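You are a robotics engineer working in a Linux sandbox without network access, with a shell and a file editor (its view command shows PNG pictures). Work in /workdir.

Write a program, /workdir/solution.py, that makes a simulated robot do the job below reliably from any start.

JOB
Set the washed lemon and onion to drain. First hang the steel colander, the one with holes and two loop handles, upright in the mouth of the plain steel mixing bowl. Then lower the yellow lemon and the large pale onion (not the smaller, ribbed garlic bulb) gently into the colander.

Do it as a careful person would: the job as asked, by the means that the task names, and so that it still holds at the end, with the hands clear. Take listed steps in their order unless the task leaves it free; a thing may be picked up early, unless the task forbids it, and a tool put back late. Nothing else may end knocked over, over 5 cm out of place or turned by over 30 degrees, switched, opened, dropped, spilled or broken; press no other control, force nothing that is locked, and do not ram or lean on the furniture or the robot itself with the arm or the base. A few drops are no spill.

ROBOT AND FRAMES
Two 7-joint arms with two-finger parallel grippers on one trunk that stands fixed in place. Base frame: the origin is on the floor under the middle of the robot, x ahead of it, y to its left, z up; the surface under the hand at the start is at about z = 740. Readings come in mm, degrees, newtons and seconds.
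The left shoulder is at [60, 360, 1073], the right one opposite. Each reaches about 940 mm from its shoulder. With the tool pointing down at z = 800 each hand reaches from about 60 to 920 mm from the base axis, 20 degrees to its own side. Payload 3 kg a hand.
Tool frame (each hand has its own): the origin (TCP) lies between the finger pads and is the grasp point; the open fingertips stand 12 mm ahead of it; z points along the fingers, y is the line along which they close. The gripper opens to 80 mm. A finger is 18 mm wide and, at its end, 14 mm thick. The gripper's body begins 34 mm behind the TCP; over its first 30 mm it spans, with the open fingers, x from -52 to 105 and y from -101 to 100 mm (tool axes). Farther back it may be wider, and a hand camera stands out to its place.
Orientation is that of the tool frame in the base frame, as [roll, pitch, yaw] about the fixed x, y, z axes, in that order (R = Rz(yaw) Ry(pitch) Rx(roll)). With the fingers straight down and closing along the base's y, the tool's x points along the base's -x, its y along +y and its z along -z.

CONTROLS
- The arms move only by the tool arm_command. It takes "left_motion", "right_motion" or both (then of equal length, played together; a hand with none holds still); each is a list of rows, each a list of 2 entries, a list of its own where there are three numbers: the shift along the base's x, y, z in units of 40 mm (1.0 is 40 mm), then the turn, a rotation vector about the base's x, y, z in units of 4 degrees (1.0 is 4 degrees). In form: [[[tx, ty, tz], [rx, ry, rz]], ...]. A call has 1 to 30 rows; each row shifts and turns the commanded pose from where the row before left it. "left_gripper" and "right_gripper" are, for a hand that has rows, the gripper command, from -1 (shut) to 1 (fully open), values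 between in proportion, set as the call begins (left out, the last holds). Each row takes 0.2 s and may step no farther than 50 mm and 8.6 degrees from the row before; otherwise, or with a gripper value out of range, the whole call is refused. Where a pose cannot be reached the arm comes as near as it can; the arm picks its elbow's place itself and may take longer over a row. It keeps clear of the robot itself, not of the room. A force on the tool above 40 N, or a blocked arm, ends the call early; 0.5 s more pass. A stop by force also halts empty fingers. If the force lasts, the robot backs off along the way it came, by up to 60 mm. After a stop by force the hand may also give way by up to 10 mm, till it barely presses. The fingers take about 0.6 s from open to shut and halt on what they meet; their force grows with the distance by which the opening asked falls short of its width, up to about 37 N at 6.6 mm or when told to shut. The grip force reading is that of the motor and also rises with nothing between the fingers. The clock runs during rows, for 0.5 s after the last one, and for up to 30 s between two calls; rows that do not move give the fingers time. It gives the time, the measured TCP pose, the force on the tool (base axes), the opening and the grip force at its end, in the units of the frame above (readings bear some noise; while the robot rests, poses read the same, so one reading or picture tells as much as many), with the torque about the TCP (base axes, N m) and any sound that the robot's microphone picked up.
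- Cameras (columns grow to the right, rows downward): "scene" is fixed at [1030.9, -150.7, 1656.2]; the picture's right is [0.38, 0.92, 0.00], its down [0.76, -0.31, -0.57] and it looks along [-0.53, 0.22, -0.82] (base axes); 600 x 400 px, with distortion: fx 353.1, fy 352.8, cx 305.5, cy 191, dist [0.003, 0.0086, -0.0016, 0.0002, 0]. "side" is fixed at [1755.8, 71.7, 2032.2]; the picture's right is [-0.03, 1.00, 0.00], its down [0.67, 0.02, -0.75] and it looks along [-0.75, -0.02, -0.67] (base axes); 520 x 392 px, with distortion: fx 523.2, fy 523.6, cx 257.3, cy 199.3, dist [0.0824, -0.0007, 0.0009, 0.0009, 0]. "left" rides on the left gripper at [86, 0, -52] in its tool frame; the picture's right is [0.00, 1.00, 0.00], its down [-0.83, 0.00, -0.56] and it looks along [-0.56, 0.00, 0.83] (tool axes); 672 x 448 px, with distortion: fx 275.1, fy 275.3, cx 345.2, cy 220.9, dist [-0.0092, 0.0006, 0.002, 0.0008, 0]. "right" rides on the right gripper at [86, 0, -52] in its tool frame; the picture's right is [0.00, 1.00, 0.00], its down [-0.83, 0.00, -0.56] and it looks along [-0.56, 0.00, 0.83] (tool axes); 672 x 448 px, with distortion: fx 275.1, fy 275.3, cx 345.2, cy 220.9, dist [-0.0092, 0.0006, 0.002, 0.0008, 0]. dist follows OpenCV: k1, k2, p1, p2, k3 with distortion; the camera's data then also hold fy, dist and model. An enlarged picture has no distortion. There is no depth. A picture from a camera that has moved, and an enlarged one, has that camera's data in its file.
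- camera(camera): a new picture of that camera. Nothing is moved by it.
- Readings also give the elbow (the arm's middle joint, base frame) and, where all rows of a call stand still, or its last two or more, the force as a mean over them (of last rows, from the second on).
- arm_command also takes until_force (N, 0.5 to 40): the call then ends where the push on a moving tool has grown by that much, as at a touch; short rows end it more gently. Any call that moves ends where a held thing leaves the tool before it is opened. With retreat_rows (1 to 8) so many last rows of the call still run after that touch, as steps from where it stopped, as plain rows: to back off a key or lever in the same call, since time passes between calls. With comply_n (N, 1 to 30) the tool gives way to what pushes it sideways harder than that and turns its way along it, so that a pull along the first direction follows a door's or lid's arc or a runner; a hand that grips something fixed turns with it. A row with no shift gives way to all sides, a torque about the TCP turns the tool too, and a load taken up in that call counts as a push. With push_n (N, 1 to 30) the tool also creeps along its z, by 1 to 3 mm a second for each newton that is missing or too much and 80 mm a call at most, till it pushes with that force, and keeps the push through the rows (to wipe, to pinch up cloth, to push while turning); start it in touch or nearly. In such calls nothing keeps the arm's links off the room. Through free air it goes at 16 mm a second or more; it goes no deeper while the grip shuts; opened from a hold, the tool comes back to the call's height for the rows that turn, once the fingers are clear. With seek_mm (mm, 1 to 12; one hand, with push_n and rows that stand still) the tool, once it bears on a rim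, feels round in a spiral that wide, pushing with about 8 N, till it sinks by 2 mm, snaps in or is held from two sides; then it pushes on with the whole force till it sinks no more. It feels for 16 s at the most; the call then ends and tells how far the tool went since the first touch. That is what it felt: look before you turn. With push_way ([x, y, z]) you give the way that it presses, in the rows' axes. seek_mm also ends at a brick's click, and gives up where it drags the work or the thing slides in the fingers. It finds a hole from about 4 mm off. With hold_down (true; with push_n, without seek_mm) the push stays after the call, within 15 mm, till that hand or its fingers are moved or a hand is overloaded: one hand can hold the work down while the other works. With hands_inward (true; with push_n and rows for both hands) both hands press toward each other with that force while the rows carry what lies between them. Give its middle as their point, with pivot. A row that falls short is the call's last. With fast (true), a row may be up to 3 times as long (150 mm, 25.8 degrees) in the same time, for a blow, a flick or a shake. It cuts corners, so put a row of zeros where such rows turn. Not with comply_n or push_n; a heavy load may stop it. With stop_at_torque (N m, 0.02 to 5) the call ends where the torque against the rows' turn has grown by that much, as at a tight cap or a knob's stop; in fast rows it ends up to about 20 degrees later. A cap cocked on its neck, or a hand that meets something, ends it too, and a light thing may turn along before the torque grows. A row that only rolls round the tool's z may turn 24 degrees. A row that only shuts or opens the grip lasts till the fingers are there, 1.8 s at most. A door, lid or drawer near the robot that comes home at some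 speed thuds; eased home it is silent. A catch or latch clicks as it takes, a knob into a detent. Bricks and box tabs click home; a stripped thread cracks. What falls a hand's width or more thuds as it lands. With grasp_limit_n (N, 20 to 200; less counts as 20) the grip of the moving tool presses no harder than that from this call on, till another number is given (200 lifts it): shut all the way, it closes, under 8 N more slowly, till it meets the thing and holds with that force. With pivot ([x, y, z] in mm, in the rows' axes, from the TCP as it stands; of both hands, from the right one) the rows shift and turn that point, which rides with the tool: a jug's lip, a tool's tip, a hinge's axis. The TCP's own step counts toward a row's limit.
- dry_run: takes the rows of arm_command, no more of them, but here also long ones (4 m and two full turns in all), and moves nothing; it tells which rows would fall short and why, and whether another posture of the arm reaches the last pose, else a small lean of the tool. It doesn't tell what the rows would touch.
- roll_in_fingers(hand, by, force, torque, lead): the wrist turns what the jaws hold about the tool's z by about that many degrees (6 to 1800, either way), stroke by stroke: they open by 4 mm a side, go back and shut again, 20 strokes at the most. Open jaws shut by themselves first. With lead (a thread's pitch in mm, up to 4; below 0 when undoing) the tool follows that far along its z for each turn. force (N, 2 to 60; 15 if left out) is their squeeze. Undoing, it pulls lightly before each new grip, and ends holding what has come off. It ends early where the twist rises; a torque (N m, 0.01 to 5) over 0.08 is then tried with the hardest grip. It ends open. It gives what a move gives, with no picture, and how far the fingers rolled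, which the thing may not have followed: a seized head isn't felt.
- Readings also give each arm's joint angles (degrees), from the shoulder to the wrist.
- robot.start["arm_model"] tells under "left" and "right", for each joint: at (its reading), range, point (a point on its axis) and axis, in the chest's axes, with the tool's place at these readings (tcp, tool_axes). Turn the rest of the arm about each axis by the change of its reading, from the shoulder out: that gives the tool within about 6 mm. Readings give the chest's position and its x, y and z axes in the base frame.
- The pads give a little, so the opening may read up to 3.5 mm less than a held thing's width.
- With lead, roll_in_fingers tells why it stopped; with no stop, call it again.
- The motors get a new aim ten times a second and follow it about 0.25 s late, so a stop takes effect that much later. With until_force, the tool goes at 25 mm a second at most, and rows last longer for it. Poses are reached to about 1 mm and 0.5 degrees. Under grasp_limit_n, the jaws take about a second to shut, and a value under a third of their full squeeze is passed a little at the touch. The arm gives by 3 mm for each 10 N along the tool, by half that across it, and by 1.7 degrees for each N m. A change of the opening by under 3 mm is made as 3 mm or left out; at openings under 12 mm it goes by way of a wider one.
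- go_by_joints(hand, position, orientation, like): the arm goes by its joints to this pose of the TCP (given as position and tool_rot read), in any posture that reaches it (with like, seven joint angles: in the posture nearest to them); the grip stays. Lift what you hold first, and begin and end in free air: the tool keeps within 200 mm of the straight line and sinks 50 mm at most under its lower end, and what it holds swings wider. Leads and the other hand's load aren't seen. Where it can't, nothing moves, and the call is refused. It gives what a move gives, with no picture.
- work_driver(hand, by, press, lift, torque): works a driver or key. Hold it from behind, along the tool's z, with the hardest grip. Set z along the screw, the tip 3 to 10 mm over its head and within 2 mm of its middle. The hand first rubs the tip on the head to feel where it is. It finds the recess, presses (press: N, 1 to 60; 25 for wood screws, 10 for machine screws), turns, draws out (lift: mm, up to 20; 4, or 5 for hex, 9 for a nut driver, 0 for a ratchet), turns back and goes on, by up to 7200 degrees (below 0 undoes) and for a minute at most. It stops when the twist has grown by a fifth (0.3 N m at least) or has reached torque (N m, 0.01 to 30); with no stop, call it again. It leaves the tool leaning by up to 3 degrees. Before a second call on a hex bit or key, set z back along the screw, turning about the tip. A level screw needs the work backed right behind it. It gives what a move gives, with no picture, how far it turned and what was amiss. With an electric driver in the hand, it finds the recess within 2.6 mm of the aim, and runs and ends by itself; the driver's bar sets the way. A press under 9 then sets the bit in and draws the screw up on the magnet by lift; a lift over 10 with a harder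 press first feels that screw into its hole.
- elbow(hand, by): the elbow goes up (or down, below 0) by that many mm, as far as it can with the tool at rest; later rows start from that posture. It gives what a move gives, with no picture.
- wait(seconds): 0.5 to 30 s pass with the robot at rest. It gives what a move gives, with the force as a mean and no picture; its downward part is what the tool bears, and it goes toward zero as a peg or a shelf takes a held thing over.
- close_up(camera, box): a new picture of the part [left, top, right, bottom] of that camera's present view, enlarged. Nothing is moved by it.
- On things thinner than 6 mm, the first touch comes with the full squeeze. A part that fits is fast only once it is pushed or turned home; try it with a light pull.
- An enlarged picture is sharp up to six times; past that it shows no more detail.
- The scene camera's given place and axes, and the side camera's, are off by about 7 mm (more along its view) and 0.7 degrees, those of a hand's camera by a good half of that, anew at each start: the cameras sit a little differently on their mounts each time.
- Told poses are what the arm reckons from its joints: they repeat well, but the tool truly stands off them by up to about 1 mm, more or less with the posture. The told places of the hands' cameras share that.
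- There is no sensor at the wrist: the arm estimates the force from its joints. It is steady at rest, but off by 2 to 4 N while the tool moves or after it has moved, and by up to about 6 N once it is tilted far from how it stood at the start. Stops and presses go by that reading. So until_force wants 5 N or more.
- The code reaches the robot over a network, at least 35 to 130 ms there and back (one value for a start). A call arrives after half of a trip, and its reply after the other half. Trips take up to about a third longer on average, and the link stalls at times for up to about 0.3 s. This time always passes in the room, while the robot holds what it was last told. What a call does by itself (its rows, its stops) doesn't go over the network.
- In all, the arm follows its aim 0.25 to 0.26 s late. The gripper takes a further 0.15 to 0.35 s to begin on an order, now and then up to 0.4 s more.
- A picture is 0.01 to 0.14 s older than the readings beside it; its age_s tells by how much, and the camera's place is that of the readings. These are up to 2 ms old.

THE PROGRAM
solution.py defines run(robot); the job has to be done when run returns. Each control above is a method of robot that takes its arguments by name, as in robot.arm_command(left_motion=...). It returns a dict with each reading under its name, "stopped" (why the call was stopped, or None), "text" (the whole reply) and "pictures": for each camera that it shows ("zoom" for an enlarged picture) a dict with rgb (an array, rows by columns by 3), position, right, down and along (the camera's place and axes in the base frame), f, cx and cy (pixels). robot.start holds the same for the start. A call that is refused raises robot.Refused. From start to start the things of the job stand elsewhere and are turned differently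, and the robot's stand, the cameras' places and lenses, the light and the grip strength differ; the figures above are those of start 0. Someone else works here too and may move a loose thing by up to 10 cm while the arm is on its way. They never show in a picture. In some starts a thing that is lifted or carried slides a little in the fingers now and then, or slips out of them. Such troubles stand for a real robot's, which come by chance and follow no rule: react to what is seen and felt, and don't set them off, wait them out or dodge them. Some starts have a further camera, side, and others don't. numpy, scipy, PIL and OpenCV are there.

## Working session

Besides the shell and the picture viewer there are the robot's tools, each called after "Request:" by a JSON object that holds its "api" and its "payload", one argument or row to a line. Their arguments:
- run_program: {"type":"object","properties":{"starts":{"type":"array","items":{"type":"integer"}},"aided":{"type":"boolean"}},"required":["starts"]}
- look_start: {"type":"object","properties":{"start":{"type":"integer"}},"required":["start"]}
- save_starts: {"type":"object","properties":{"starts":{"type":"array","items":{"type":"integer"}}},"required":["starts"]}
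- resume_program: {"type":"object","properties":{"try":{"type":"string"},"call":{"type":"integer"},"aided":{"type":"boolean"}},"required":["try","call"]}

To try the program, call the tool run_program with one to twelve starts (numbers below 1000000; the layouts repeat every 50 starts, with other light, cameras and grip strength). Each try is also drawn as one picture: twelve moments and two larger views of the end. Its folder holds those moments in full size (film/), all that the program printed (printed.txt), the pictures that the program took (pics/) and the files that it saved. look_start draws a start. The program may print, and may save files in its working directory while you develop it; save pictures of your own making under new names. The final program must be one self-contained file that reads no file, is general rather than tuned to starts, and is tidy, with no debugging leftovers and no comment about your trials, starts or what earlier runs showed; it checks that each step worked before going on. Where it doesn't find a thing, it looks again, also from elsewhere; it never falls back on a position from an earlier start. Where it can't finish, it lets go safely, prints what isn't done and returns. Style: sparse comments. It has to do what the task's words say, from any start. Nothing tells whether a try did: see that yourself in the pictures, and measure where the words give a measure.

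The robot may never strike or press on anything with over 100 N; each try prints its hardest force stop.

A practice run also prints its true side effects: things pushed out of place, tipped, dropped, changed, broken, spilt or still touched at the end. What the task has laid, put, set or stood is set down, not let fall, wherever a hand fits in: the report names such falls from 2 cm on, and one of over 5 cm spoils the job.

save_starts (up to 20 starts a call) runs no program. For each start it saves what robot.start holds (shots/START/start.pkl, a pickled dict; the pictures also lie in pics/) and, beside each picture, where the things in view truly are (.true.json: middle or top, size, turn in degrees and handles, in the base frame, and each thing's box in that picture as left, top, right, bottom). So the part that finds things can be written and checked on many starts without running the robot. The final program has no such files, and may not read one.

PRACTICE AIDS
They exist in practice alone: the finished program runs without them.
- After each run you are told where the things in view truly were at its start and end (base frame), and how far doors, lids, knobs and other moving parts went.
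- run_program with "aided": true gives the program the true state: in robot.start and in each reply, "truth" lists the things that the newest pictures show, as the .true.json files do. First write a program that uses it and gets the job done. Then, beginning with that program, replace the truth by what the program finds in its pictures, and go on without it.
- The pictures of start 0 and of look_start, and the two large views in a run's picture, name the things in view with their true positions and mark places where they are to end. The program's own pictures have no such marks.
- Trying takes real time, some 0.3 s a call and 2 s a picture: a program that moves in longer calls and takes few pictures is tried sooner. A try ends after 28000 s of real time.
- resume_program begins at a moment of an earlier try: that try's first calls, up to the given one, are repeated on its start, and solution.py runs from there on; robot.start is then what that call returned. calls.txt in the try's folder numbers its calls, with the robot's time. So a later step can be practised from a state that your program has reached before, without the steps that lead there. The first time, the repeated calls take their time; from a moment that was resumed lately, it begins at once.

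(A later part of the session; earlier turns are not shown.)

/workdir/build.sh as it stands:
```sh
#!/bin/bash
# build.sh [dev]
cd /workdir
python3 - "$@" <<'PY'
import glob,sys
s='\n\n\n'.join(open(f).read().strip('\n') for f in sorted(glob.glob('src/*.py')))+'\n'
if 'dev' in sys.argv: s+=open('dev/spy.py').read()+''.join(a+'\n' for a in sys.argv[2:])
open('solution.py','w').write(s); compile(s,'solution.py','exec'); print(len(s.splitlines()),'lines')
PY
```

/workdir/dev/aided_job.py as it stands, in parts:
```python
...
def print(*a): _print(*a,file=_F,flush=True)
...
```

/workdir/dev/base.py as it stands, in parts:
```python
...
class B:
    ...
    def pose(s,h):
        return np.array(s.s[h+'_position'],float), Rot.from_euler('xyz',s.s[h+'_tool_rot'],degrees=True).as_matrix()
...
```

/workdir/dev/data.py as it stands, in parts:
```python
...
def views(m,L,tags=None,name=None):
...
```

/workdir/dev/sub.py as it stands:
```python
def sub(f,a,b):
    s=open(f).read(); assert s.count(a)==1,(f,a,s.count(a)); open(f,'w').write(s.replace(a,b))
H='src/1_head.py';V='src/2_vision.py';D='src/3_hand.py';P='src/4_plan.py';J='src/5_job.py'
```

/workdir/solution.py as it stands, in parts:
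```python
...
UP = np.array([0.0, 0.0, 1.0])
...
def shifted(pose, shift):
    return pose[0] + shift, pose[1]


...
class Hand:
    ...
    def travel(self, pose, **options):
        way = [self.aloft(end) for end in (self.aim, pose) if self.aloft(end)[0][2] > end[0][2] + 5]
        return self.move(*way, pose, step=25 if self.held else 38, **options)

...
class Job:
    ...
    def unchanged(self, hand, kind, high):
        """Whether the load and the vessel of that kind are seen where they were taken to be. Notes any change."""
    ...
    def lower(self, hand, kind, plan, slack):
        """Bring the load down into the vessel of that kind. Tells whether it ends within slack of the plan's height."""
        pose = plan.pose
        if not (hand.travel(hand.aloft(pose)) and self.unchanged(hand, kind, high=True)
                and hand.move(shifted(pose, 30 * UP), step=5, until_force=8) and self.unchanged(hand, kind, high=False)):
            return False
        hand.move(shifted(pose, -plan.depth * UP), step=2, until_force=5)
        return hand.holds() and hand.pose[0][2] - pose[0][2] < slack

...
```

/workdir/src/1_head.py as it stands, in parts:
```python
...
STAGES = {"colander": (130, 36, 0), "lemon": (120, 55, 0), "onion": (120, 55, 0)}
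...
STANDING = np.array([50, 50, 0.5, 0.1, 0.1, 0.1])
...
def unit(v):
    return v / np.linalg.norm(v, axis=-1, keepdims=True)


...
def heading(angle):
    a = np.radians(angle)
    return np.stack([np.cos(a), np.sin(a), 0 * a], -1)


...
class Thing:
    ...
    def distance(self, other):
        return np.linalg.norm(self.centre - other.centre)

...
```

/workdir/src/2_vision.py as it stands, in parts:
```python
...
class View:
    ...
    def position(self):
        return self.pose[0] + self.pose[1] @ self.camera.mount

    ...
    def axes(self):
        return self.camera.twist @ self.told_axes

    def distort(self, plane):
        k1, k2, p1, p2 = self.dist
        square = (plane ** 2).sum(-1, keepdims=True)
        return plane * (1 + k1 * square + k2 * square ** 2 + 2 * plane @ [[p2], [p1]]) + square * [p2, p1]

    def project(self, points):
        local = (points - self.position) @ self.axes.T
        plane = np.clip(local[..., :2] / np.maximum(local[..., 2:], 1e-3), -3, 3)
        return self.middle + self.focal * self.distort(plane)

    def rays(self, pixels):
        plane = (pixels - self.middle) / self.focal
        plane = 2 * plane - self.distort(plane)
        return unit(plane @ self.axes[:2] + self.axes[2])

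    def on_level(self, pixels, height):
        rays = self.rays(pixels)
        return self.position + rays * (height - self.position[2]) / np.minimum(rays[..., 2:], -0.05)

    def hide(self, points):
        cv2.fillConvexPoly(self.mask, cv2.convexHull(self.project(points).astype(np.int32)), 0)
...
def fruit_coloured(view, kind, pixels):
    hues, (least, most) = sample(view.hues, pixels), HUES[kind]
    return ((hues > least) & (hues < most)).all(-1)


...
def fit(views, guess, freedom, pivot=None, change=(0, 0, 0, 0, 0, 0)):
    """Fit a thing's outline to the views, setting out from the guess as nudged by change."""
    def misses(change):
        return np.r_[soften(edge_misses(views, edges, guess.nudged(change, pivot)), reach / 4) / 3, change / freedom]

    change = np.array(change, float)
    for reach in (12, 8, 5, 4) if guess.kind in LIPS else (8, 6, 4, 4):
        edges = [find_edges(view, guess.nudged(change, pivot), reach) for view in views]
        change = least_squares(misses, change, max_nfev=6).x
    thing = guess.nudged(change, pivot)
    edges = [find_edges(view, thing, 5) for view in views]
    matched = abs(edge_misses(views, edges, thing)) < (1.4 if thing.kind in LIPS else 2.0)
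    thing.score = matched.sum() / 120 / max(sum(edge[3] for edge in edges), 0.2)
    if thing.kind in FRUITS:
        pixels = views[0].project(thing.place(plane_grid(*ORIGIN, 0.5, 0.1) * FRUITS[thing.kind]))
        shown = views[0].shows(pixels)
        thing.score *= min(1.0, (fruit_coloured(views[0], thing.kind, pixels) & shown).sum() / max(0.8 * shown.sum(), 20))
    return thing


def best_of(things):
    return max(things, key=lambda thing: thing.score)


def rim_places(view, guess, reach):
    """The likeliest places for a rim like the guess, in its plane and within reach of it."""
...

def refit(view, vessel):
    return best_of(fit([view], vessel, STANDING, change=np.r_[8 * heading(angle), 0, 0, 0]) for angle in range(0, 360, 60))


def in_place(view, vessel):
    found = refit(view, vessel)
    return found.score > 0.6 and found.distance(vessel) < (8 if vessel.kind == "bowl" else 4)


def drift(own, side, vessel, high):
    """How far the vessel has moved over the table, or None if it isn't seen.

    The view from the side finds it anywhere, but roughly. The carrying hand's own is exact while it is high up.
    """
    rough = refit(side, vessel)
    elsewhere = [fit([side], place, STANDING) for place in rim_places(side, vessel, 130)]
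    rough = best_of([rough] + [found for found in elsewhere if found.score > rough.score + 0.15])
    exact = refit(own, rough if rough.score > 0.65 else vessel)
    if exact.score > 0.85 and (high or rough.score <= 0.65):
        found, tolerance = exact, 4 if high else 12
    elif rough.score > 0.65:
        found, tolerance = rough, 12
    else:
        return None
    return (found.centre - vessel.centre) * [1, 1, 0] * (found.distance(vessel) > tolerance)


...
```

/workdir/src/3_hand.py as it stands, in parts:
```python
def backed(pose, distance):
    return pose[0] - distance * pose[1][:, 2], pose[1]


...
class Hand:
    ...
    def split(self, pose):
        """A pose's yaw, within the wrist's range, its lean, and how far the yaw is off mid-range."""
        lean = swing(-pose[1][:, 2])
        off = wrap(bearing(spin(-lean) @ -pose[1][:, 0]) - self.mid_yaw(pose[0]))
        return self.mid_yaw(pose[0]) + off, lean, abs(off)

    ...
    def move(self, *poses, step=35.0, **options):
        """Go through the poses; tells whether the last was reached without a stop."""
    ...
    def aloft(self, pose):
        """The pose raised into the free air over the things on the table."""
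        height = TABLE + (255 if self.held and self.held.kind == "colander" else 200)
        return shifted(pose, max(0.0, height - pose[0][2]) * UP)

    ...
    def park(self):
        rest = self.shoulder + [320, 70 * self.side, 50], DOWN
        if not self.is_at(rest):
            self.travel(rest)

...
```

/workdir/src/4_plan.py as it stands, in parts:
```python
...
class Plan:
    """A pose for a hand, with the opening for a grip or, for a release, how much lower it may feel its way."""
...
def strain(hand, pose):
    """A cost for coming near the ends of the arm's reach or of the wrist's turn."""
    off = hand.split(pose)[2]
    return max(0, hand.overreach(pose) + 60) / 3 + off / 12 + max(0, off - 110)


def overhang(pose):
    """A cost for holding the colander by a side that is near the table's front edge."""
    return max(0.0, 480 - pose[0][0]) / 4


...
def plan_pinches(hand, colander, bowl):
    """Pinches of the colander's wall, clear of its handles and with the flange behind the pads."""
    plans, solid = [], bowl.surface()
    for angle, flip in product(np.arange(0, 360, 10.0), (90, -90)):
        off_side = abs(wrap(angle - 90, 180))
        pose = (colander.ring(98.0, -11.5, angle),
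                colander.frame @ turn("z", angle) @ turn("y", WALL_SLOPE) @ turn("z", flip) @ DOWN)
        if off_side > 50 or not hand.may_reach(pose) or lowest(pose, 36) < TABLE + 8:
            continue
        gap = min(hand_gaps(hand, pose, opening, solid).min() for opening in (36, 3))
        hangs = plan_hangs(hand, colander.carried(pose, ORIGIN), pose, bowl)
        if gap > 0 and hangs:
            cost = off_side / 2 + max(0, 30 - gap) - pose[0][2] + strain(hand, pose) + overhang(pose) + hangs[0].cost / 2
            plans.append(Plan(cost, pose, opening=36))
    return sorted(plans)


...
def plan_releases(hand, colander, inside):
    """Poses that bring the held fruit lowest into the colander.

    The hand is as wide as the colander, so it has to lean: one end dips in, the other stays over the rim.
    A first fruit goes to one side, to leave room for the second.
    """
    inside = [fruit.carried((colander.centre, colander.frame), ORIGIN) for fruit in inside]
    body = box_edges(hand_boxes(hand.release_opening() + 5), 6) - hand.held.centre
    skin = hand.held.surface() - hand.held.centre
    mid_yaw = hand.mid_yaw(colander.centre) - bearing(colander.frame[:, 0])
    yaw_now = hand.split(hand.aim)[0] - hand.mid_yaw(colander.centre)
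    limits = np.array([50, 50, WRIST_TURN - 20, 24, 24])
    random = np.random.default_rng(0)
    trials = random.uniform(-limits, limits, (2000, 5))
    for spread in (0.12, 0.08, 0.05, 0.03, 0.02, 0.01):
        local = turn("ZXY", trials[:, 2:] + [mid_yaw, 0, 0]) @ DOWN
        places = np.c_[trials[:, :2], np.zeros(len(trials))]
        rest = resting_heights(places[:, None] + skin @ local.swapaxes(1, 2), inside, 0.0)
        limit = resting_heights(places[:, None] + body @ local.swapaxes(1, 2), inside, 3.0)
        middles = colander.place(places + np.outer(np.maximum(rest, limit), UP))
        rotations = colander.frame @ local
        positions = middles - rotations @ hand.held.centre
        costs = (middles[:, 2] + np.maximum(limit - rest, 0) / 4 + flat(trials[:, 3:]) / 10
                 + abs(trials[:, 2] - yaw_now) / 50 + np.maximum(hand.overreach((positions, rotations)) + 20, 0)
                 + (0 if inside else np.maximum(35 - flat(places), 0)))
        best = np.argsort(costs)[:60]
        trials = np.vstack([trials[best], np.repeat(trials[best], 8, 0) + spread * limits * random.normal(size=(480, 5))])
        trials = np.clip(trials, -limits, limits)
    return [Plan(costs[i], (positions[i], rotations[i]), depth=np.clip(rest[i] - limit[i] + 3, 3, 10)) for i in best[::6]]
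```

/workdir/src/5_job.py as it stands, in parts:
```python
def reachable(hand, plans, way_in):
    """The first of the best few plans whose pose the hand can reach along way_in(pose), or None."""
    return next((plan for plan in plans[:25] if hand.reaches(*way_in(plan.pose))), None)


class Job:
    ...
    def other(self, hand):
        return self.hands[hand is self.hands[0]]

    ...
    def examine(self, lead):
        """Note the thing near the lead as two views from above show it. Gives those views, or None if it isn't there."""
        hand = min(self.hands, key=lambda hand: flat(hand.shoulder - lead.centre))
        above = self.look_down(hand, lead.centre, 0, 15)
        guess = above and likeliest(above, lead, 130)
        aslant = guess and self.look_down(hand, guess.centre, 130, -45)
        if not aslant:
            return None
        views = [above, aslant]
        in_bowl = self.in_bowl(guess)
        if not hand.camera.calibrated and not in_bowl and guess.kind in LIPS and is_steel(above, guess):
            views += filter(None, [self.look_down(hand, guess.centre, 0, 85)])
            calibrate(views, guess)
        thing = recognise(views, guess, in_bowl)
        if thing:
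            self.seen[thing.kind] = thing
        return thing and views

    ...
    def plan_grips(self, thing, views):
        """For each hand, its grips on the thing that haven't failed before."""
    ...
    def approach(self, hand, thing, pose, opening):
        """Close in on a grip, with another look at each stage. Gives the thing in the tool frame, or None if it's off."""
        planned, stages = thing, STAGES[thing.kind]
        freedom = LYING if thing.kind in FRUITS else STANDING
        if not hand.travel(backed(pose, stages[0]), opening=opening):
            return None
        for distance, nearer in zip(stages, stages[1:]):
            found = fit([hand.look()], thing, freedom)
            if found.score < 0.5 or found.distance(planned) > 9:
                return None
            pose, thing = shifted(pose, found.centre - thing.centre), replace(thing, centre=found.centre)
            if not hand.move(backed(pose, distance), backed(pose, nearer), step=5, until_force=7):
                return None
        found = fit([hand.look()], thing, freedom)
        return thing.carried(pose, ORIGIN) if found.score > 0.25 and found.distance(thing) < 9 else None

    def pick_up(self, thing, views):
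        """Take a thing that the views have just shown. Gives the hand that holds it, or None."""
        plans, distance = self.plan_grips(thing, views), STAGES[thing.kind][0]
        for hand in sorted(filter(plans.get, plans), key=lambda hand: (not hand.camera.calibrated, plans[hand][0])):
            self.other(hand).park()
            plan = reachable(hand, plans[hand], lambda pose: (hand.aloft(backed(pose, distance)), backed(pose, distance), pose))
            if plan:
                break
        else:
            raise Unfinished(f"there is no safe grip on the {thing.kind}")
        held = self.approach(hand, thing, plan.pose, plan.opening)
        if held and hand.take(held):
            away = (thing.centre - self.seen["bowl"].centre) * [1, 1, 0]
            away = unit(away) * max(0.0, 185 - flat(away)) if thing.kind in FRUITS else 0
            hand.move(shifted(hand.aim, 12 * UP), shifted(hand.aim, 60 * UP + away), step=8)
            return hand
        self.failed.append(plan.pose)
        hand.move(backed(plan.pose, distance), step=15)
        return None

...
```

View /workdir/view/a.png

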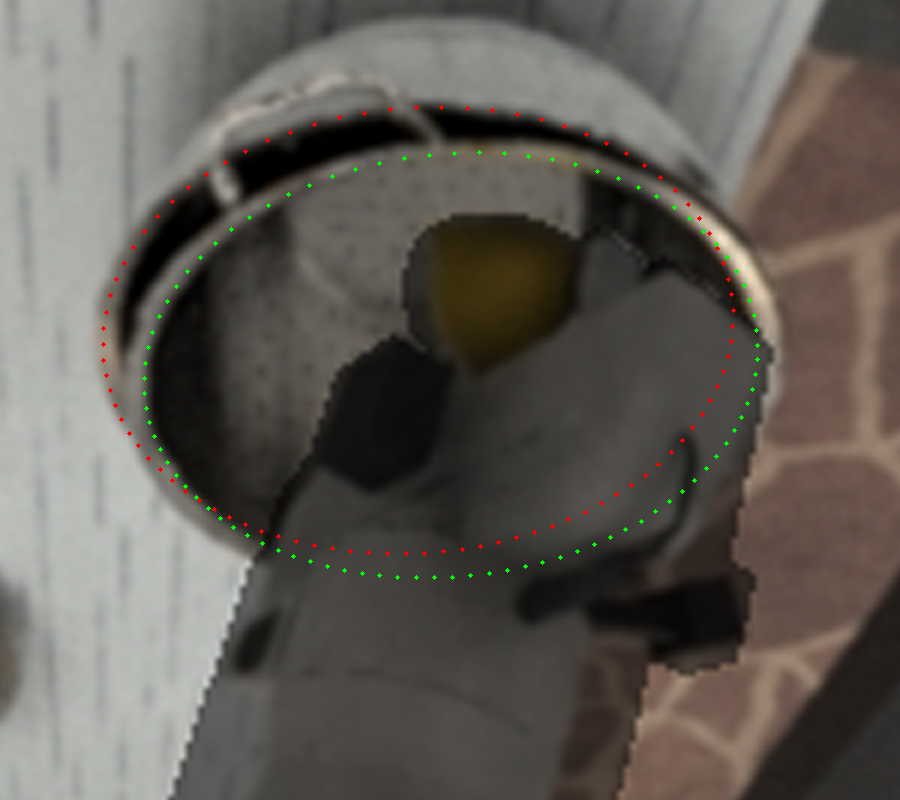

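```bash
cd /workdir && python3 - <<'EOF'
import sys; sys.path.insert(0,'dev')
from sub import *
sub(V,'''    rough = refit(side, vessel)
    elsewhere = [fit([side], place, STANDING) for place in rim_places(side, vessel, 130)]
    rough = best_of([rough] + [found for found in elsewhere if found.score > rough.score + 0.15])
    exact = refit(own, rough if rough.score > 0.65 else vessel)
''','''    fits = refits(side, vessel) + [fit([side], place, STANDING) for place in rim_places(side, vessel, 130)]
    # The bowl's lip shows under the colander's, so a fit elsewhere has to be clearly the better one.
    rough = max(fits, key=lambda found: found.score - 0.15 * (found.distance(vessel) > 12))
    exact = best_of(refits(own, rough if rough.score > 0.65 else vessel))
''')
sub(V,'''def refit(view, vessel):
    return best_of(fit([view], vessel, STANDING, change=np.r_[8 * heading(angle), 0, 0, 0]) for angle in range(0, 360, 60))
''','''def refits(view, vessel):
    return [fit([view], vessel, STANDING, change=np.r_[8 * heading(angle), 0, 0, 0]) for angle in range(0, 360, 60)]
''')
sub(V,"    found = refit(view, vessel)\n","    found = best_of(refits(view, vessel))\n")
sub(V,'''    def on_level(self, pixels, height):
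        rays = self.rays(pixels)
        return self.position + rays * (height - self.position[2]) / np.minimum(rays[..., 2:], -0.05)

''','')
sub(V,'''    def rays(self, pixels):
        plane = (pixels - self.middle) / self.focal
        plane = 2 * plane - self.distort(plane)
        return unit(plane @ self.axes[:2] + self.axes[2])

''','')
sub(V,'''    def distort(self, plane):
        k1, k2, p1, p2 = self.dist
        square = (plane ** 2).sum(-1, keepdims=True)
        return plane * (1 + k1 * square + k2 * square ** 2 + 2 * plane @ [[p2], [p1]]) + square * [p2, p1]

''','')
sub(V,'''        return self.middle + self.focal * self.distort(plane)
''','''        k1, k2, p1, p2 = self.dist
        square = (plane ** 2).sum(-1, keepdims=True)
        plane = plane * (1 + k1 * square + k2 * square ** 2 + 2 * plane @ [[p2], [p1]]) + square * [p2, p1]
        return self.middle + self.focal * plane
''')
sub(J,'''        plans, distance = self.plan_grips(thing, views), STAGES[thing.kind][0]
        for hand in sorted(filter(plans.get, plans), key=lambda hand: (not hand.camera.calibrated, plans[hand][0])):
            self.other(hand).park()
            plan = reachable(hand, plans[hand], lambda pose: (hand.aloft(backed(pose, distance)), backed(pose, distance), pose))
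''','''        plans, back = self.plan_grips(thing, views), STAGES[thing.kind][0]
        for hand in sorted(filter(plans.get, plans), key=lambda hand: (not hand.camera.calibrated, plans[hand][0])):
            self.other(hand).park()
            plan = reachable(hand, plans[hand], lambda pose: (hand.aloft(backed(pose, back)), backed(pose, back), pose))
''')
sub(J,"hand.move(backed(plan.pose, distance), step=15)","hand.move(backed(plan.pose, back), step=15)")
EOF
grep -n "rays\|distort" src/*.py; awk 'length>120{print FILENAME": "FNR": "length}' src/*.py; ./build.sh dev; python3 dev/t_drift.py 'runs/026*/log.pkl' | paste - -;  python3 dev/t_drift.py 'runs/025_start63/log.pkl' | paste - -
```

```text
src/2_vision.py: 160: 122
src/4_plan.py: 62: 121
src/4_plan.py: 146: 122
src/4_plan.py: 148: 122
src/5_job.py: 56: 121
src/5_job.py: 106: 122
src/5_job.py: 187: 121
1197 lines
start100 col L 0:same 20:4 30:4 50:4 100:4	start100 lem L 0:same 20:1 30:1 50:3 100:9
start100 oni L 0:same 20:1 30:1 50:1 100:2	start101 col L 0:same 20:4 30:4 50:4 100:4
start101 lem L 0:same 20:2 30:1 50:5 100:33	start101 oni H 0:same 20:3 30:2 50:2 100:32
start101 oni L 0:same 20:2 30:same 50:2 100:4	start102 col L 0:same 20:2 30:2 50:2 100:2
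start102 lem L 0:same 20:2 30:3 50:2 100:3	start102 oni L 0:same 20:2 30:2 50:2 100:2
start103 col L 0:same 20:3 30:3 50:3 100:3	start103 lem L 0:same 20:2 30:3 50:4 100:6
start103 oni L 0:same 20:0 30:1 50:0 100:4	start104 col L 0:same 20:3 30:3 50:4 100:4
start104 lem L 0:same 20:3 30:3 50:3 100:6	start104 oni H 0:same 20:2 30:2 50:2 100:2
start104 oni L 0:same 20:3 30:3 50:3 100:3	start113 col L 0:same 20:2 30:2 50:1 100:2
start113 lem L 0:same 20:19 30:same 50:21 100:20	start113 lem H 0:same 20:2 30:2 50:3 100:2
start113 lem L 0:same 20:4 30:3 50:6 100:3	start113 oni L 0:same 20:3 30:1 50:3 100:3
start74 col L 0:same 20:2 30:2 50:3 100:2	start74 lem H 0:same 20:0 30:0 50:0 100:8
start74 lem L 0:same 20:2 30:2 50:2 100:8	start74 oni L 0:same 20:1 30:1 50:3 100:5
start75 col L 0:same 20:2 30:2 50:2 100:2	start75 lem L 0:same 20:2 30:2 50:4 100:3
start75 oni L 0:same 20:1 30:1 50:1 100:4	start76 col L 0:same 20:3 30:3 50:3 100:3
start76 lem L 0:same 20:1 30:1 50:4 100:5	start76 oni L 0:same 20:1 30:1 50:2 100:7
start77 col L 0:same 20:5 30:5 50:6 100:5	start77 lem L 0:same 20:1 30:1 50:1 100:6
start77 oni L 0:same 20:1 30:2 50:3 100:5	start78 col L 0:same 20:2 30:2 50:2 100:2
start78 lem L 0:same 20:1 30:1 50:3 100:7	start78 oni L 0:same 20:1 30:1 50:3 100:6
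start79 col L 0:same 20:3 30:3 50:3 100:2	start79 lem L 0:same 20:1 30:1 50:3 100:3
start79 oni L 0:same 20:1 30:1 50:2 100:5	
start63 col L 0:same 20:3 30:3 50:3 100:3	start63 lem L 0:same 20:24 30:same 50:23 100:29
start63 lem H 0:same 20:1 30:1 50:1 100:1	start63 lem L 0:same 20:24 30:same 50:25 100:24
start63 lem H 0:same 20:1 30:2 50:4 100:None	start63 lem L 0:same 20:1 30:1 50:3 100:6
start63 oni L 0:same 20:2 30:same 50:2 100:7	
```

```bash
cd /workdir && python3 - <<'EOF'
import sys; sys.path.insert(0,'dev')
from sub import *
sub(V,'''        thing.score *= min(1.0, (fruit_coloured(views[0], thing.kind, pixels) & shown).sum() / max(0.8 * shown.sum(), 20))
''','''        coloured = fruit_coloured(views[0], thing.kind, pixels) & shown
        thing.score *= min(1.0, coloured.sum() / max(0.8 * shown.sum(), 20))
''')
sub(P,'''            cost = off_side / 2 + max(0, 30 - gap) - pose[0][2] + strain(hand, pose) + overhang(pose) + hangs[0].cost / 2
            plans.append(Plan(cost, pose, opening=36))
''','''            cost = off_side / 2 + max(0, 30 - gap) - pose[0][2] + strain(hand, pose) + overhang(pose)
            plans.append(Plan(cost + hangs[0].cost / 2, pose, opening=36))
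''')
sub(P,'''        trials = np.vstack([trials[best], np.repeat(trials[best], 8, 0) + spread * limits * random.normal(size=(480, 5))])
        trials = np.clip(trials, -limits, limits)
    return [Plan(costs[i], (positions[i], rotations[i]), depth=np.clip(rest[i] - limit[i] + 3, 3, 10)) for i in best[::6]]
''','''        nearby = np.repeat(trials[best], 8, 0) + spread * limits * random.normal(size=(480, 5))
        trials = np.clip(np.vstack([trials[best], nearby]), -limits, limits)
    depths = np.clip(rest - limit + 3, 3, 10)
    return [Plan(costs[i], (positions[i], rotations[i]), depth=depths[i]) for i in best[::6]]
''')
sub(J,'''        """Note the thing near the lead as two views from above show it. Gives those views, or None if it isn't there."""
''','''        """Note the thing near the lead as views from above show it. Gives those views, or None if it isn't there."""
''')
sub(J,'''        """Close in on a grip, with another look at each stage. Gives the thing in the tool frame, or None if it's off."""
''','''        """Close in on a grip, with a look at each stage. Gives the thing in the tool frame, or None if it has moved."""
''')
EOF
awk 'length>120{print FILENAME": "FNR": "$0}' src/*.py
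```

```text
src/5_job.py: 187:                 and hand.move(shifted(pose, 30 * UP), step=5, until_force=8) and self.unchanged(hand, kind, high=False)):
```

```bash
cd /workdir && python3 - <<'EOF'
import sys; sys.path.insert(0,'dev')
from sub import *
sub(J,'''        pose = plan.pose
        if not (hand.travel(hand.aloft(pose)) and self.unchanged(hand, kind, high=True)
                and hand.move(shifted(pose, 30 * UP), step=5, until_force=8) and self.unchanged(hand, kind, high=False)):
            return False
''','''        pose = plan.pose
        if not (hand.travel(hand.aloft(pose)) and self.unchanged(hand, kind, high=True)):
            return False
        if not (hand.move(shifted(pose, 30 * UP), step=5, until_force=8) and self.unchanged(hand, kind, high=False)):
            return False
''')
EOF
awk 'length>120{print FILENAME": "FNR": "$0}' src/*.py; ./build.sh; tail -15 solution.py; rm -rf old/src_b; cp -r src old/src_b
```

```text
1101 lines
        for hand in sorted(self.hands, key=lambda hand: hand.held is None):
            if hand.held:
                hand.put_back()
            hand.park()


def run(robot):
    job = Job(robot)
    try:
        job.work()
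        print("The colander hangs in the bowl, with the lemon and the onion in it.")
    except (Unfinished, robot.Refused) as trouble:
        print(f"Not done: placing the {', the '.join(job.todo)}, because {trouble}.")
    finally:
        job.clear_hands()
```

Request:
{"api": "run_program", "payload": {
  "starts": [105,106,107,108,109,110]
}}

```text
start 105: the program ran to its end; ended at 224 s after 126 calls; force stops 0; side effects: none; picture: runs/027_start105/film.png
truly, at the start (base frame, mm): colander middle [397.0, 173.0, 796.0], turned 91.0 degrees; mixing bowl top [422.0, -157.0, 744.0], turned 17.0 degrees; lemon middle [733.0, -218.0, 768.0], turned 62.0 degrees; onion middle [836.0, -101.0, 779.0], turned 173.0 degrees; steel mixing bowl middle [422.0, -157.0, 795.0], turned 17.0 degrees; plain pizza base middle [740.0, 120.0, 750.0], turned 80.0 degrees; piece of mozzarella middle [720.0, 359.0, 754.0], turned 71.0 degrees; pizza pan middle [740.0, 120.0, 747.0], turned 0.0 degrees; basil leaf middle [704.0, 391.0, 752.0], turned 140.0 degrees; piece of mozzarella middle [673.0, 409.0, 754.0], turned 114.0 degrees; piece of mozzarella middle [788.0, 379.0, 754.0], turned 54.0 degrees; basil leaf middle [764.0, 405.0, 752.0], turned 50.0 degrees; piece of mozzarella middle [734.0, 427.0, 754.0], turned 160.0 degrees; margherita pizza middle [740.0, 425.0, 750.0], turned 40.0 degrees; pizza pan middle [740.0, 425.0, 747.0], turned 0.0 degrees; piece of mozzarella middle [694.0, 475.0, 754.0], turned 167.0 degrees
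truly, at the end (base frame, mm): colander middle [421.0, -157.0, 808.0], turned 91.0 degrees; mixing bowl top [422.0, -157.0, 744.0], turned 18.0 degrees; lemon middle [386.0, -163.0, 798.0], turned 73.0 degrees; onion middle [456.0, -151.0, 816.0], turned 152.0 degrees; tomato middle [632.0, -424.0, 788.0]; steel mixing bowl middle [422.0, -157.0, 795.0], turned 18.0 degrees; tomato middle [638.0, -520.0, 788.0]
truly, parts that move: dial turns from 0 (shut) to 355 (open) degrees: 0 at the start, 0 to 0 on the way, 0 at the end
The colander hangs in the bowl, with the lemon and the onion in it.

start 106: the program ran to its end; ended at 222 s after 124 calls; force stops 0; side effects: none; picture: runs/027_start106/film.png
truly, at the start (base frame, mm): colander middle [509.0, 163.0, 796.0], turned 84.0 degrees; mixing bowl top [590.0, -120.0, 744.0], turned 0.0 degrees; lemon middle [797.0, -143.0, 768.0], turned -136.0 degrees; onion middle [632.0, -333.0, 779.0], turned 174.0 degrees; steel mixing bowl middle [590.0, -120.0, 795.0], turned 0.0 degrees
truly, at the end (base frame, mm): colander middle [589.0, -120.0, 808.0], turned 130.0 degrees; lemon middle [558.0, -123.0, 798.0], turned -117.0 degrees; onion middle [623.0, -113.0, 815.0], turned 75.0 degrees
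truly, parts that move: dial turns from 0 (shut) to 355 (open) degrees: 0 at the start, 0 to 0 on the way, 0 at the end
The colander hangs in the bowl, with the lemon and the onion in it.

start 107: the program ran to its end; ended at 218 s after 122 calls; force stops 0; side effects: none; picture: runs/027_start107/film.png
truly, at the start (base frame, mm): colander middle [470.0, 200.0, 796.0], turned 90.0 degrees; mixing bowl top [462.0, -171.0, 744.0], turned 180.0 degrees; lemon middle [763.0, -116.0, 768.0], turned -104.0 degrees; onion middle [674.0, -142.0, 779.0], turned -179.0 degrees; steel mixing bowl middle [462.0, -171.0, 795.0], turned 180.0 degrees; plain pizza base middle [740.0, 120.0, 750.0], turned 80.0 degrees; pizza pan middle [740.0, 120.0, 747.0], turned 0.0 degrees; piece of mozzarella middle [720.0, 359.0, 754.0], turned 71.0 degrees; piece of mozzarella middle [673.0, 409.0, 754.0], turned 114.0 degrees; tomato middle [632.0, -424.0, 788.0]; basil leaf middle [704.0, 391.0, 752.0], turned 140.0 degrees; wooden spoon middle [740.0, -326.0, 747.0], turned 0.0 degrees
truly, at the end (base frame, mm): colander middle [462.0, -171.0, 808.0], turned 91.0 degrees; mixing bowl top [462.0, -171.0, 744.0], turned 180.0 degrees; lemon middle [429.0, -166.0, 797.0], turned -103.0 degrees; onion middle [484.0, -186.0, 816.0], turned -99.0 degrees; tomato middle [632.0, -424.0, 788.0]; steel mixing bowl middle [462.0, -171.0, 795.0], turned 180.0 degrees; tomato middle [638.0, -520.0, 788.0]
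truly, parts that move: dial turns from 0 (shut) to 355 (open) degrees: 0 at the start, 0 to 0 on the way, 0 at the end
The colander hangs in the bowl, with the lemon and the onion in it.

start 108: the program ran to its end; ended at 233 s after 128 calls; force stops 0; side effects: none; picture: runs/027_start108/film.png
truly, at the start (base frame, mm): colander middle [570.0, 150.0, 796.0], turned 90.0 degrees; mixing bowl top [528.0, -342.0, 744.0], turned 80.0 degrees; lemon middle [930.0, -224.0, 768.0], turned -180.0 degrees; onion middle [759.0, -289.0, 779.0], turned -150.0 degrees; steel mixing bowl middle [528.0, -342.0, 795.0], turned 80.0 degrees; piece of mozzarella middle [773.0, 359.0, 754.0], turned 114.0 degrees; piece of mozzarella middle [820.0, 309.0, 754.0], turned 71.0 degrees; basil leaf middle [804.0, 341.0, 752.0], turned 140.0 degrees; tomato middle [732.0, -474.0, 788.0]; piece of mozzarella middle [834.0, 377.0, 754.0], turned 160.0 degrees; piece of mozzarella middle [794.0, 425.0, 754.0], turned 167.0 degrees; margherita pizza middle [840.0, 375.0, 750.0], turned 40.0 degrees; basil leaf middle [864.0, 355.0, 752.0], turned 50.0 degrees; pizza pan middle [840.0, 375.0, 747.0], turned 0.0 degrees; plain pizza base middle [840.0, 70.0, 750.0], turned 80.0 degrees; piece of mozzarella middle [888.0, 329.0, 754.0], turned 54.0 degrees
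truly, at the end (base frame, mm): colander middle [532.0, -341.0, 808.0], turned 21.0 degrees; mixing bowl top [532.0, -340.0, 744.0], turned 72.0 degrees; lemon middle [571.0, -336.0, 800.0], turned 113.0 degrees; onion middle [518.0, -379.0, 812.0], turned -159.0 degrees; steel mixing bowl middle [532.0, -340.0, 795.0], turned 72.0 degrees
The colander hangs in the bowl, with the lemon and the onion in it.

start 109: the program ran to its end; ended at 220 s after 125 calls; force stops 0; side effects: none; picture: runs/027_start109/film.png
truly, at the start (base frame, mm): colander middle [520.0, 250.0, 796.0], turned 90.0 degrees; mixing bowl top [493.0, -88.0, 744.0], turned -16.0 degrees; lemon middle [873.0, -84.0, 768.0], turned -30.0 degrees; onion middle [723.0, -152.0, 779.0], turned -82.0 degrees; steel mixing bowl middle [493.0, -88.0, 795.0], turned -16.0 degrees
truly, at the end (base frame, mm): colander middle [493.0, -88.0, 808.0], turned 89.0 degrees; mixing bowl top [493.0, -88.0, 744.0], turned -16.0 degrees; lemon middle [460.0, -93.0, 798.0], turned -107.0 degrees; onion middle [515.0, -84.0, 814.0], turned -66.0 degrees
truly, parts that move: dial turns from 0 (shut) to 355 (open) degrees: 0 at the start, 0 to 0 on the way, 0 at the end
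The colander hangs in the bowl, with the lemon and the onion in it.

start 110: the program ran to its end; ended at 226 s after 123 calls; force stops 0; side effects: none; picture: runs/027_start110/film.png
truly, at the start (base frame, mm): colander middle [520.0, 150.0, 796.0], turned 90.0 degrees; mixing bowl top [478.0, -134.0, 744.0], turned 6.0 degrees; lemon middle [658.0, -162.0, 768.0], turned 72.0 degrees; onion middle [581.0, -351.0, 779.0], turned 150.0 degrees; steel mixing bowl middle [478.0, -134.0, 795.0], turned 6.0 degrees
truly, at the end (base frame, mm): colander middle [478.0, -135.0, 809.0], turned 92.0 degrees; mixing bowl top [477.0, -135.0, 744.0], turned 7.0 degrees; lemon middle [443.0, -146.0, 797.0], turned 101.0 degrees; onion middle [485.0, -102.0, 814.0], turned -105.0 degrees
truly, parts that move: dial turns from 0 (shut) to 355 (open) degrees: 0 at the start, 0 to 0 on the way, 0 at the end
The colander hangs in the bowl, with the lemon and the onion in it.
```

```bash
cd /workdir && cut -c1-150 runs/027_start108/calls.txt | sed -n 38,75p; ls runs/027_start108/pics | sed -n 1,200p | grep png | tr '\n' ' '; ls -d runs/*start8 runs/*start58
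```

```text
38 62.3 s arm_command
39 62.4 s dry_run
40 68.1 s arm_command
41 68.1 s camera
42 72.8 s arm_command
43 72.9 s dry_run
44 77.2 s arm_command
45 77.3 s camera
46 77.3 s camera
47 81.3 s arm_command
48 83.3 s arm_command
49 85.0 s arm_command
50 89.4 s arm_command
51 89.4 s dry_run
52 92.4 s arm_command
53 92.4 s camera
54 92.7 s dry_run
55 96.2 s arm_command
56 96.2 s camera
57 97.1 s dry_run
58 100.6 s arm_command
59 100.7 s camera
60 100.9 s dry_run
61 104.0 s arm_command
62 104.1 s camera
63 104.7 s dry_run
64 111.2 s arm_command
65 113.6 s arm_command
66 113.6 s camera
67 117.0 s arm_command
68 117.8 s arm_command
69 117.8 s camera
70 121.1 s arm_command
71 121.1 s camera
72 123.7 s arm_command
73 126.7 s arm_command
74 127.0 s dry_run
75 133.1 s arm_command
000_left.png 000_right.png 000_scene.png 000_side.png 004_left.png 009_right.png 013_right.png 016_right.png 020_right.png 025_left.png 028_left.png 033_left.png 038_right.png 041_right.png 043_right.png 050_right.png 055_left.png 056_right.png 065_right.png 069_right.png 072_right.png 076_right.png 081_right.png 085_right.png 087_right.png 096_left.png 097_right.png 099_left.png 100_right.png 109_right.png 113_right.png 116_right.png 120_right.png 123_right.png 126_right.png 128_right.png 136_left.png 137_right.png 139_left.png 140_right.png 150_right.png 153_right.png runs/007_start8
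runs/010_start8
runs/012_start8
runs/013_start8
runs/020_start8ls: cannot access 'runs/*start58': No such file or directory
```

View /workdir/runs/027_start108/film.png

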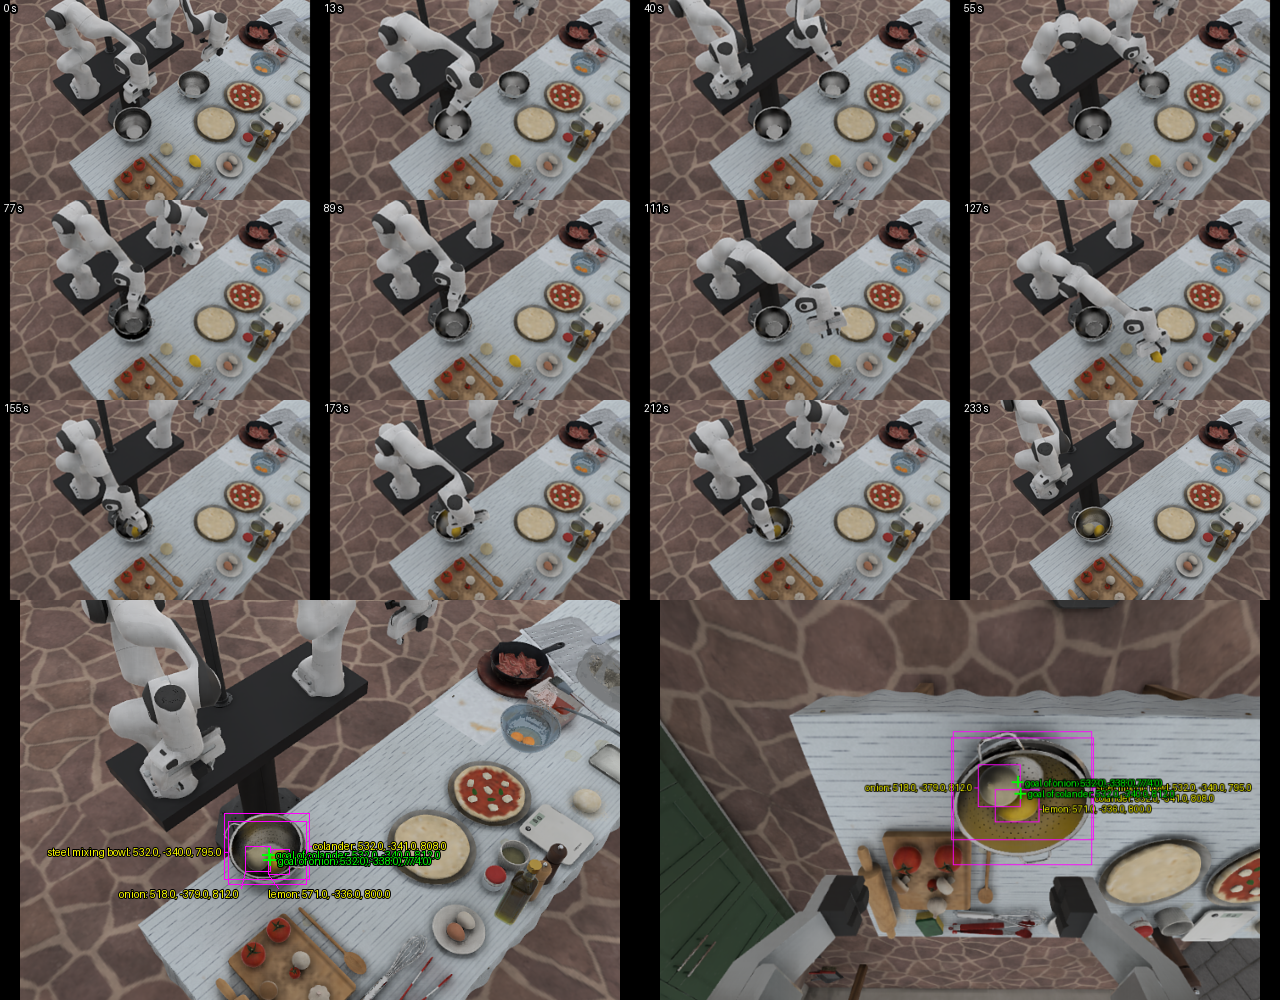

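```bash
cd /workdir && ./build.sh dev
```

```text
1200 lines
```

Request:
{"api": "run_program", "payload": {
  "starts": [108],
  "aided": true
}}

```text
start 108: the program ran to its end; ended at 228 s after 130 calls; force stops 0; side effects: none; picture: runs/028_start108/film.png
truly, at the start (base frame, mm): colander middle [570.0, 150.0, 796.0], turned 90.0 degrees; mixing bowl top [528.0, -342.0, 744.0], turned 80.0 degrees; lemon middle [930.0, -224.0, 768.0], turned -180.0 degrees; onion middle [759.0, -289.0, 779.0], turned -150.0 degrees; steel mixing bowl middle [528.0, -342.0, 795.0], turned 80.0 degrees; piece of mozzarella middle [773.0, 359.0, 754.0], turned 114.0 degrees; piece of mozzarella middle [820.0, 309.0, 754.0], turned 71.0 degrees; basil leaf middle [804.0, 341.0, 752.0], turned 140.0 degrees; tomato middle [732.0, -474.0, 788.0]; piece of mozzarella middle [834.0, 377.0, 754.0], turned 160.0 degrees; piece of mozzarella middle [794.0, 425.0, 754.0], turned 167.0 degrees; margherita pizza middle [840.0, 375.0, 750.0], turned 40.0 degrees; basil leaf middle [864.0, 355.0, 752.0], turned 50.0 degrees; pizza pan middle [840.0, 375.0, 747.0], turned 0.0 degrees; plain pizza base middle [840.0, 70.0, 750.0], turned 80.0 degrees; piece of mozzarella middle [888.0, 329.0, 754.0], turned 54.0 degrees
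truly, at the end (base frame, mm): colander middle [529.0, -343.0, 808.0], turned 30.0 degrees; mixing bowl top [528.0, -343.0, 744.0], turned 80.0 degrees; lemon middle [526.0, -381.0, 799.0], turned -159.0 degrees; onion middle [545.0, -319.0, 812.0], turned 72.0 degrees; steel mixing bowl middle [528.0, -343.0, 795.0], turned 80.0 degrees
The colander hangs in the bowl, with the lemon and the onion in it.
```

```bash
cd /workdir && cut -c1-150 runs/027_start108/calls.txt | sed -n 75,130p | paste - - - - ; cat > solution.py <<'EOF'
def run(robot):
    r = robot.camera(camera="scene")
    print({k: r[k] for k in r if k.startswith("right_")})
    print([(t["name"], t["centre"], t["yaw"], t.get("tilt")) for t in r["truth"] if t["name"] in ("colander", "steel mixing bowl", "lemon", "onion")])
EOF
```

```text
75 133.1 s arm_command	76 133.1 s dry_run	77 137.5 s arm_command	78 137.5 s camera
79 137.6 s camera	80 142.8 s arm_command	81 142.9 s camera	82 143.0 s camera
83 147.4 s arm_command	84 149.3 s arm_command	85 151.1 s arm_command	86 155.4 s arm_command
87 155.5 s dry_run	88 160.8 s arm_command	89 160.9 s camera	90 161.1 s dry_run
91 164.6 s arm_command	92 164.7 s camera	93 166.2 s dry_run	94 169.9 s arm_command
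95 169.9 s camera	96 170.1 s dry_run	97 173.4 s arm_command	98 173.5 s camera
99 174.6 s dry_run	100 181.0 s arm_command	101 181.0 s camera	102 184.4 s arm_command
103 184.5 s camera	104 187.5 s arm_command	105 187.5 s camera	106 190.1 s arm_command
107 193.1 s arm_command	108 193.5 s dry_run	109 198.1 s arm_command	110 198.1 s dry_run
111 202.5 s arm_command	112 202.5 s camera	113 202.6 s camera	114 207.0 s arm_command
115 207.0 s camera	116 207.1 s camera	117 211.5 s arm_command	118 212.5 s arm_command
119 214.9 s arm_command	120 216.7 s arm_command	121 221.1 s arm_command	122 221.1 s dry_run
123 225.5 s arm_command	124 225.5 s camera	125 225.7 s dry_run	126 229.2 s arm_command
127 229.3 s camera	128 233.2 s arm_command		
```

Request:
{"api": "resume_program", "payload": {
  "try": "027_start108",
  "call": 50,
  "aided": true
}}

```text
start 108: the program ran to its end; ended at 89 s after 1 calls; force stops 0; side effects: none; picture: runs/029_start108/film.png
truly, at the start (base frame, mm): colander middle [570.0, 150.0, 796.0], turned 90.0 degrees; mixing bowl top [528.0, -342.0, 744.0], turned 80.0 degrees; lemon middle [930.0, -224.0, 768.0], turned -180.0 degrees; onion middle [759.0, -289.0, 779.0], turned -150.0 degrees; steel mixing bowl middle [528.0, -342.0, 795.0], turned 80.0 degrees; piece of mozzarella middle [773.0, 359.0, 754.0], turned 114.0 degrees; piece of mozzarella middle [820.0, 309.0, 754.0], turned 71.0 degrees; basil leaf middle [804.0, 341.0, 752.0], turned 140.0 degrees; tomato middle [732.0, -474.0, 788.0]; piece of mozzarella middle [834.0, 377.0, 754.0], turned 160.0 degrees; piece of mozzarella middle [794.0, 425.0, 754.0], turned 167.0 degrees; margherita pizza middle [840.0, 375.0, 750.0], turned 40.0 degrees; basil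 leaf middle [864.0, 355.0, 752.0], turned 50.0 degrees; pizza pan middle [840.0, 375.0, 747.0], turned 0.0 degrees; plain pizza base middle [840.0, 70.0, 750.0], turned 80.0 degrees; piece of mozzarella middle [888.0, 329.0, 754.0], turned 54.0 degrees
truly, at the end (base frame, mm): colander middle [528.0, -342.0, 808.0], turned 30.0 degrees; mixing bowl top [528.0, -342.0, 744.0], turned 80.0 degrees; lemon middle [930.0, -224.0, 768.0], turned -180.0 degrees; onion middle [759.0, -289.0, 779.0], turned -150.0 degrees; steel mixing bowl middle [528.0, -342.0, 795.0], turned 80.0 degrees; tomato middle [732.0, -474.0, 788.0]; tomato middle [738.0, -570.0, 788.0]; wooden spoon middle [840.0, -376.0, 747.0], turned 0.0 degrees; mushroom middle [837.0, -484.0, 782.0], turned 37.0 degrees
{}
[('colander', [528.0, -342.0, 808.0], 30.0, 5), ('lemon', [930.0, -224.0, 768.0], -180.0, 0), ('onion', [759.0, -289.0, 779.0], -150.0, 0), ('steel mixing bowl', [528.0, -342.0, 795.0], 80.0, 0)]
```

Request:
{"api": "resume_program", "payload": {
  "try": "027_start108",
  "call": 86,
  "aided": true
}}

```text
start 108: the program ran to its end; ended at 154 s after 1 calls; force stops 0; side effects: none; picture: runs/030_start108/film.png
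truly, at the start (base frame, mm): colander middle [570.0, 150.0, 796.0], turned 90.0 degrees; mixing bowl top [528.0, -342.0, 744.0], turned 80.0 degrees; lemon middle [930.0, -224.0, 768.0], turned -180.0 degrees; onion middle [759.0, -289.0, 779.0], turned -150.0 degrees; steel mixing bowl middle [528.0, -342.0, 795.0], turned 80.0 degrees; piece of mozzarella middle [773.0, 359.0, 754.0], turned 114.0 degrees; piece of mozzarella middle [820.0, 309.0, 754.0], turned 71.0 degrees; basil leaf middle [804.0, 341.0, 752.0], turned 140.0 degrees; tomato middle [732.0, -474.0, 788.0]; piece of mozzarella middle [834.0, 377.0, 754.0], turned 160.0 degrees; piece of mozzarella middle [794.0, 425.0, 754.0], turned 167.0 degrees; margherita pizza middle [840.0, 375.0, 750.0], turned 40.0 degrees; basil leaf middle [864.0, 355.0, 752.0], turned 50.0 degrees; pizza pan middle [840.0, 375.0, 747.0], turned 0.0 degrees; plain pizza base middle [840.0, 70.0, 750.0], turned 80.0 degrees; piece of mozzarella middle [888.0, 329.0, 754.0], turned 54.0 degrees
truly, at the end (base frame, mm): colander middle [533.0, -340.0, 808.0], turned 22.0 degrees; mixing bowl top [533.0, -340.0, 744.0], turned 73.0 degrees; lemon middle [562.0, -345.0, 799.0], turned 118.0 degrees; onion middle [759.0, -289.0, 779.0], turned -150.0 degrees; steel mixing bowl middle [533.0, -340.0, 795.0], turned 73.0 degrees; tomato middle [732.0, -474.0, 788.0]; tomato middle [738.0, -570.0, 788.0]; wooden spoon middle [840.0, -376.0, 747.0], turned 0.0 degrees; mushroom middle [837.0, -484.0, 782.0], turned 37.0 degrees; wooden board middle [840.0, -525.0, 751.0], turned 0.0 degrees; cherry tomato middle [850.0, -520.0, 776.0], turned 30.0 degrees; mushroom middle [838.0, -600.0, 781.0], turned 38.0 degrees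; garlic bulb middle [941.0, -515.0, 788.0], turned 24.0 degrees
{}
[('colander', [533.0, -340.0, 808.0], 22.0, 4), ('lemon', [562.0, -345.0, 799.0], 118.0, 27), ('onion', [759.0, -289.0, 779.0], -150.0, 0), ('steel mixing bowl', [533.0, -340.0, 795.0], 73.0, 0)]
```

```bash
cd /workdir && cat > /tmp/mont.py <<'EOF'
import sys,cv2,numpy as np,glob
d=sys.argv[1]; ims=[]
for n in sys.argv[2:]:
    f=glob.glob(f'{d}/pics/{int(n):03d}_*.png')[0]; im=cv2.imread(f); cv2.putText(im,f.split('/')[-1],(5,15),0,0.5,(255,0,255),1); ims.append(im)
while len(ims)%3: ims.append(ims[0]*0)
cv2.imwrite('/workdir/view/a.png',np.vstack([np.hstack(ims[i:i+3]) for i in range(0,len(ims),3)]))
EOF
python3 /tmp/mont.py runs/027_start108 96 99 100 136 139 140
```

```text
(no output)
```

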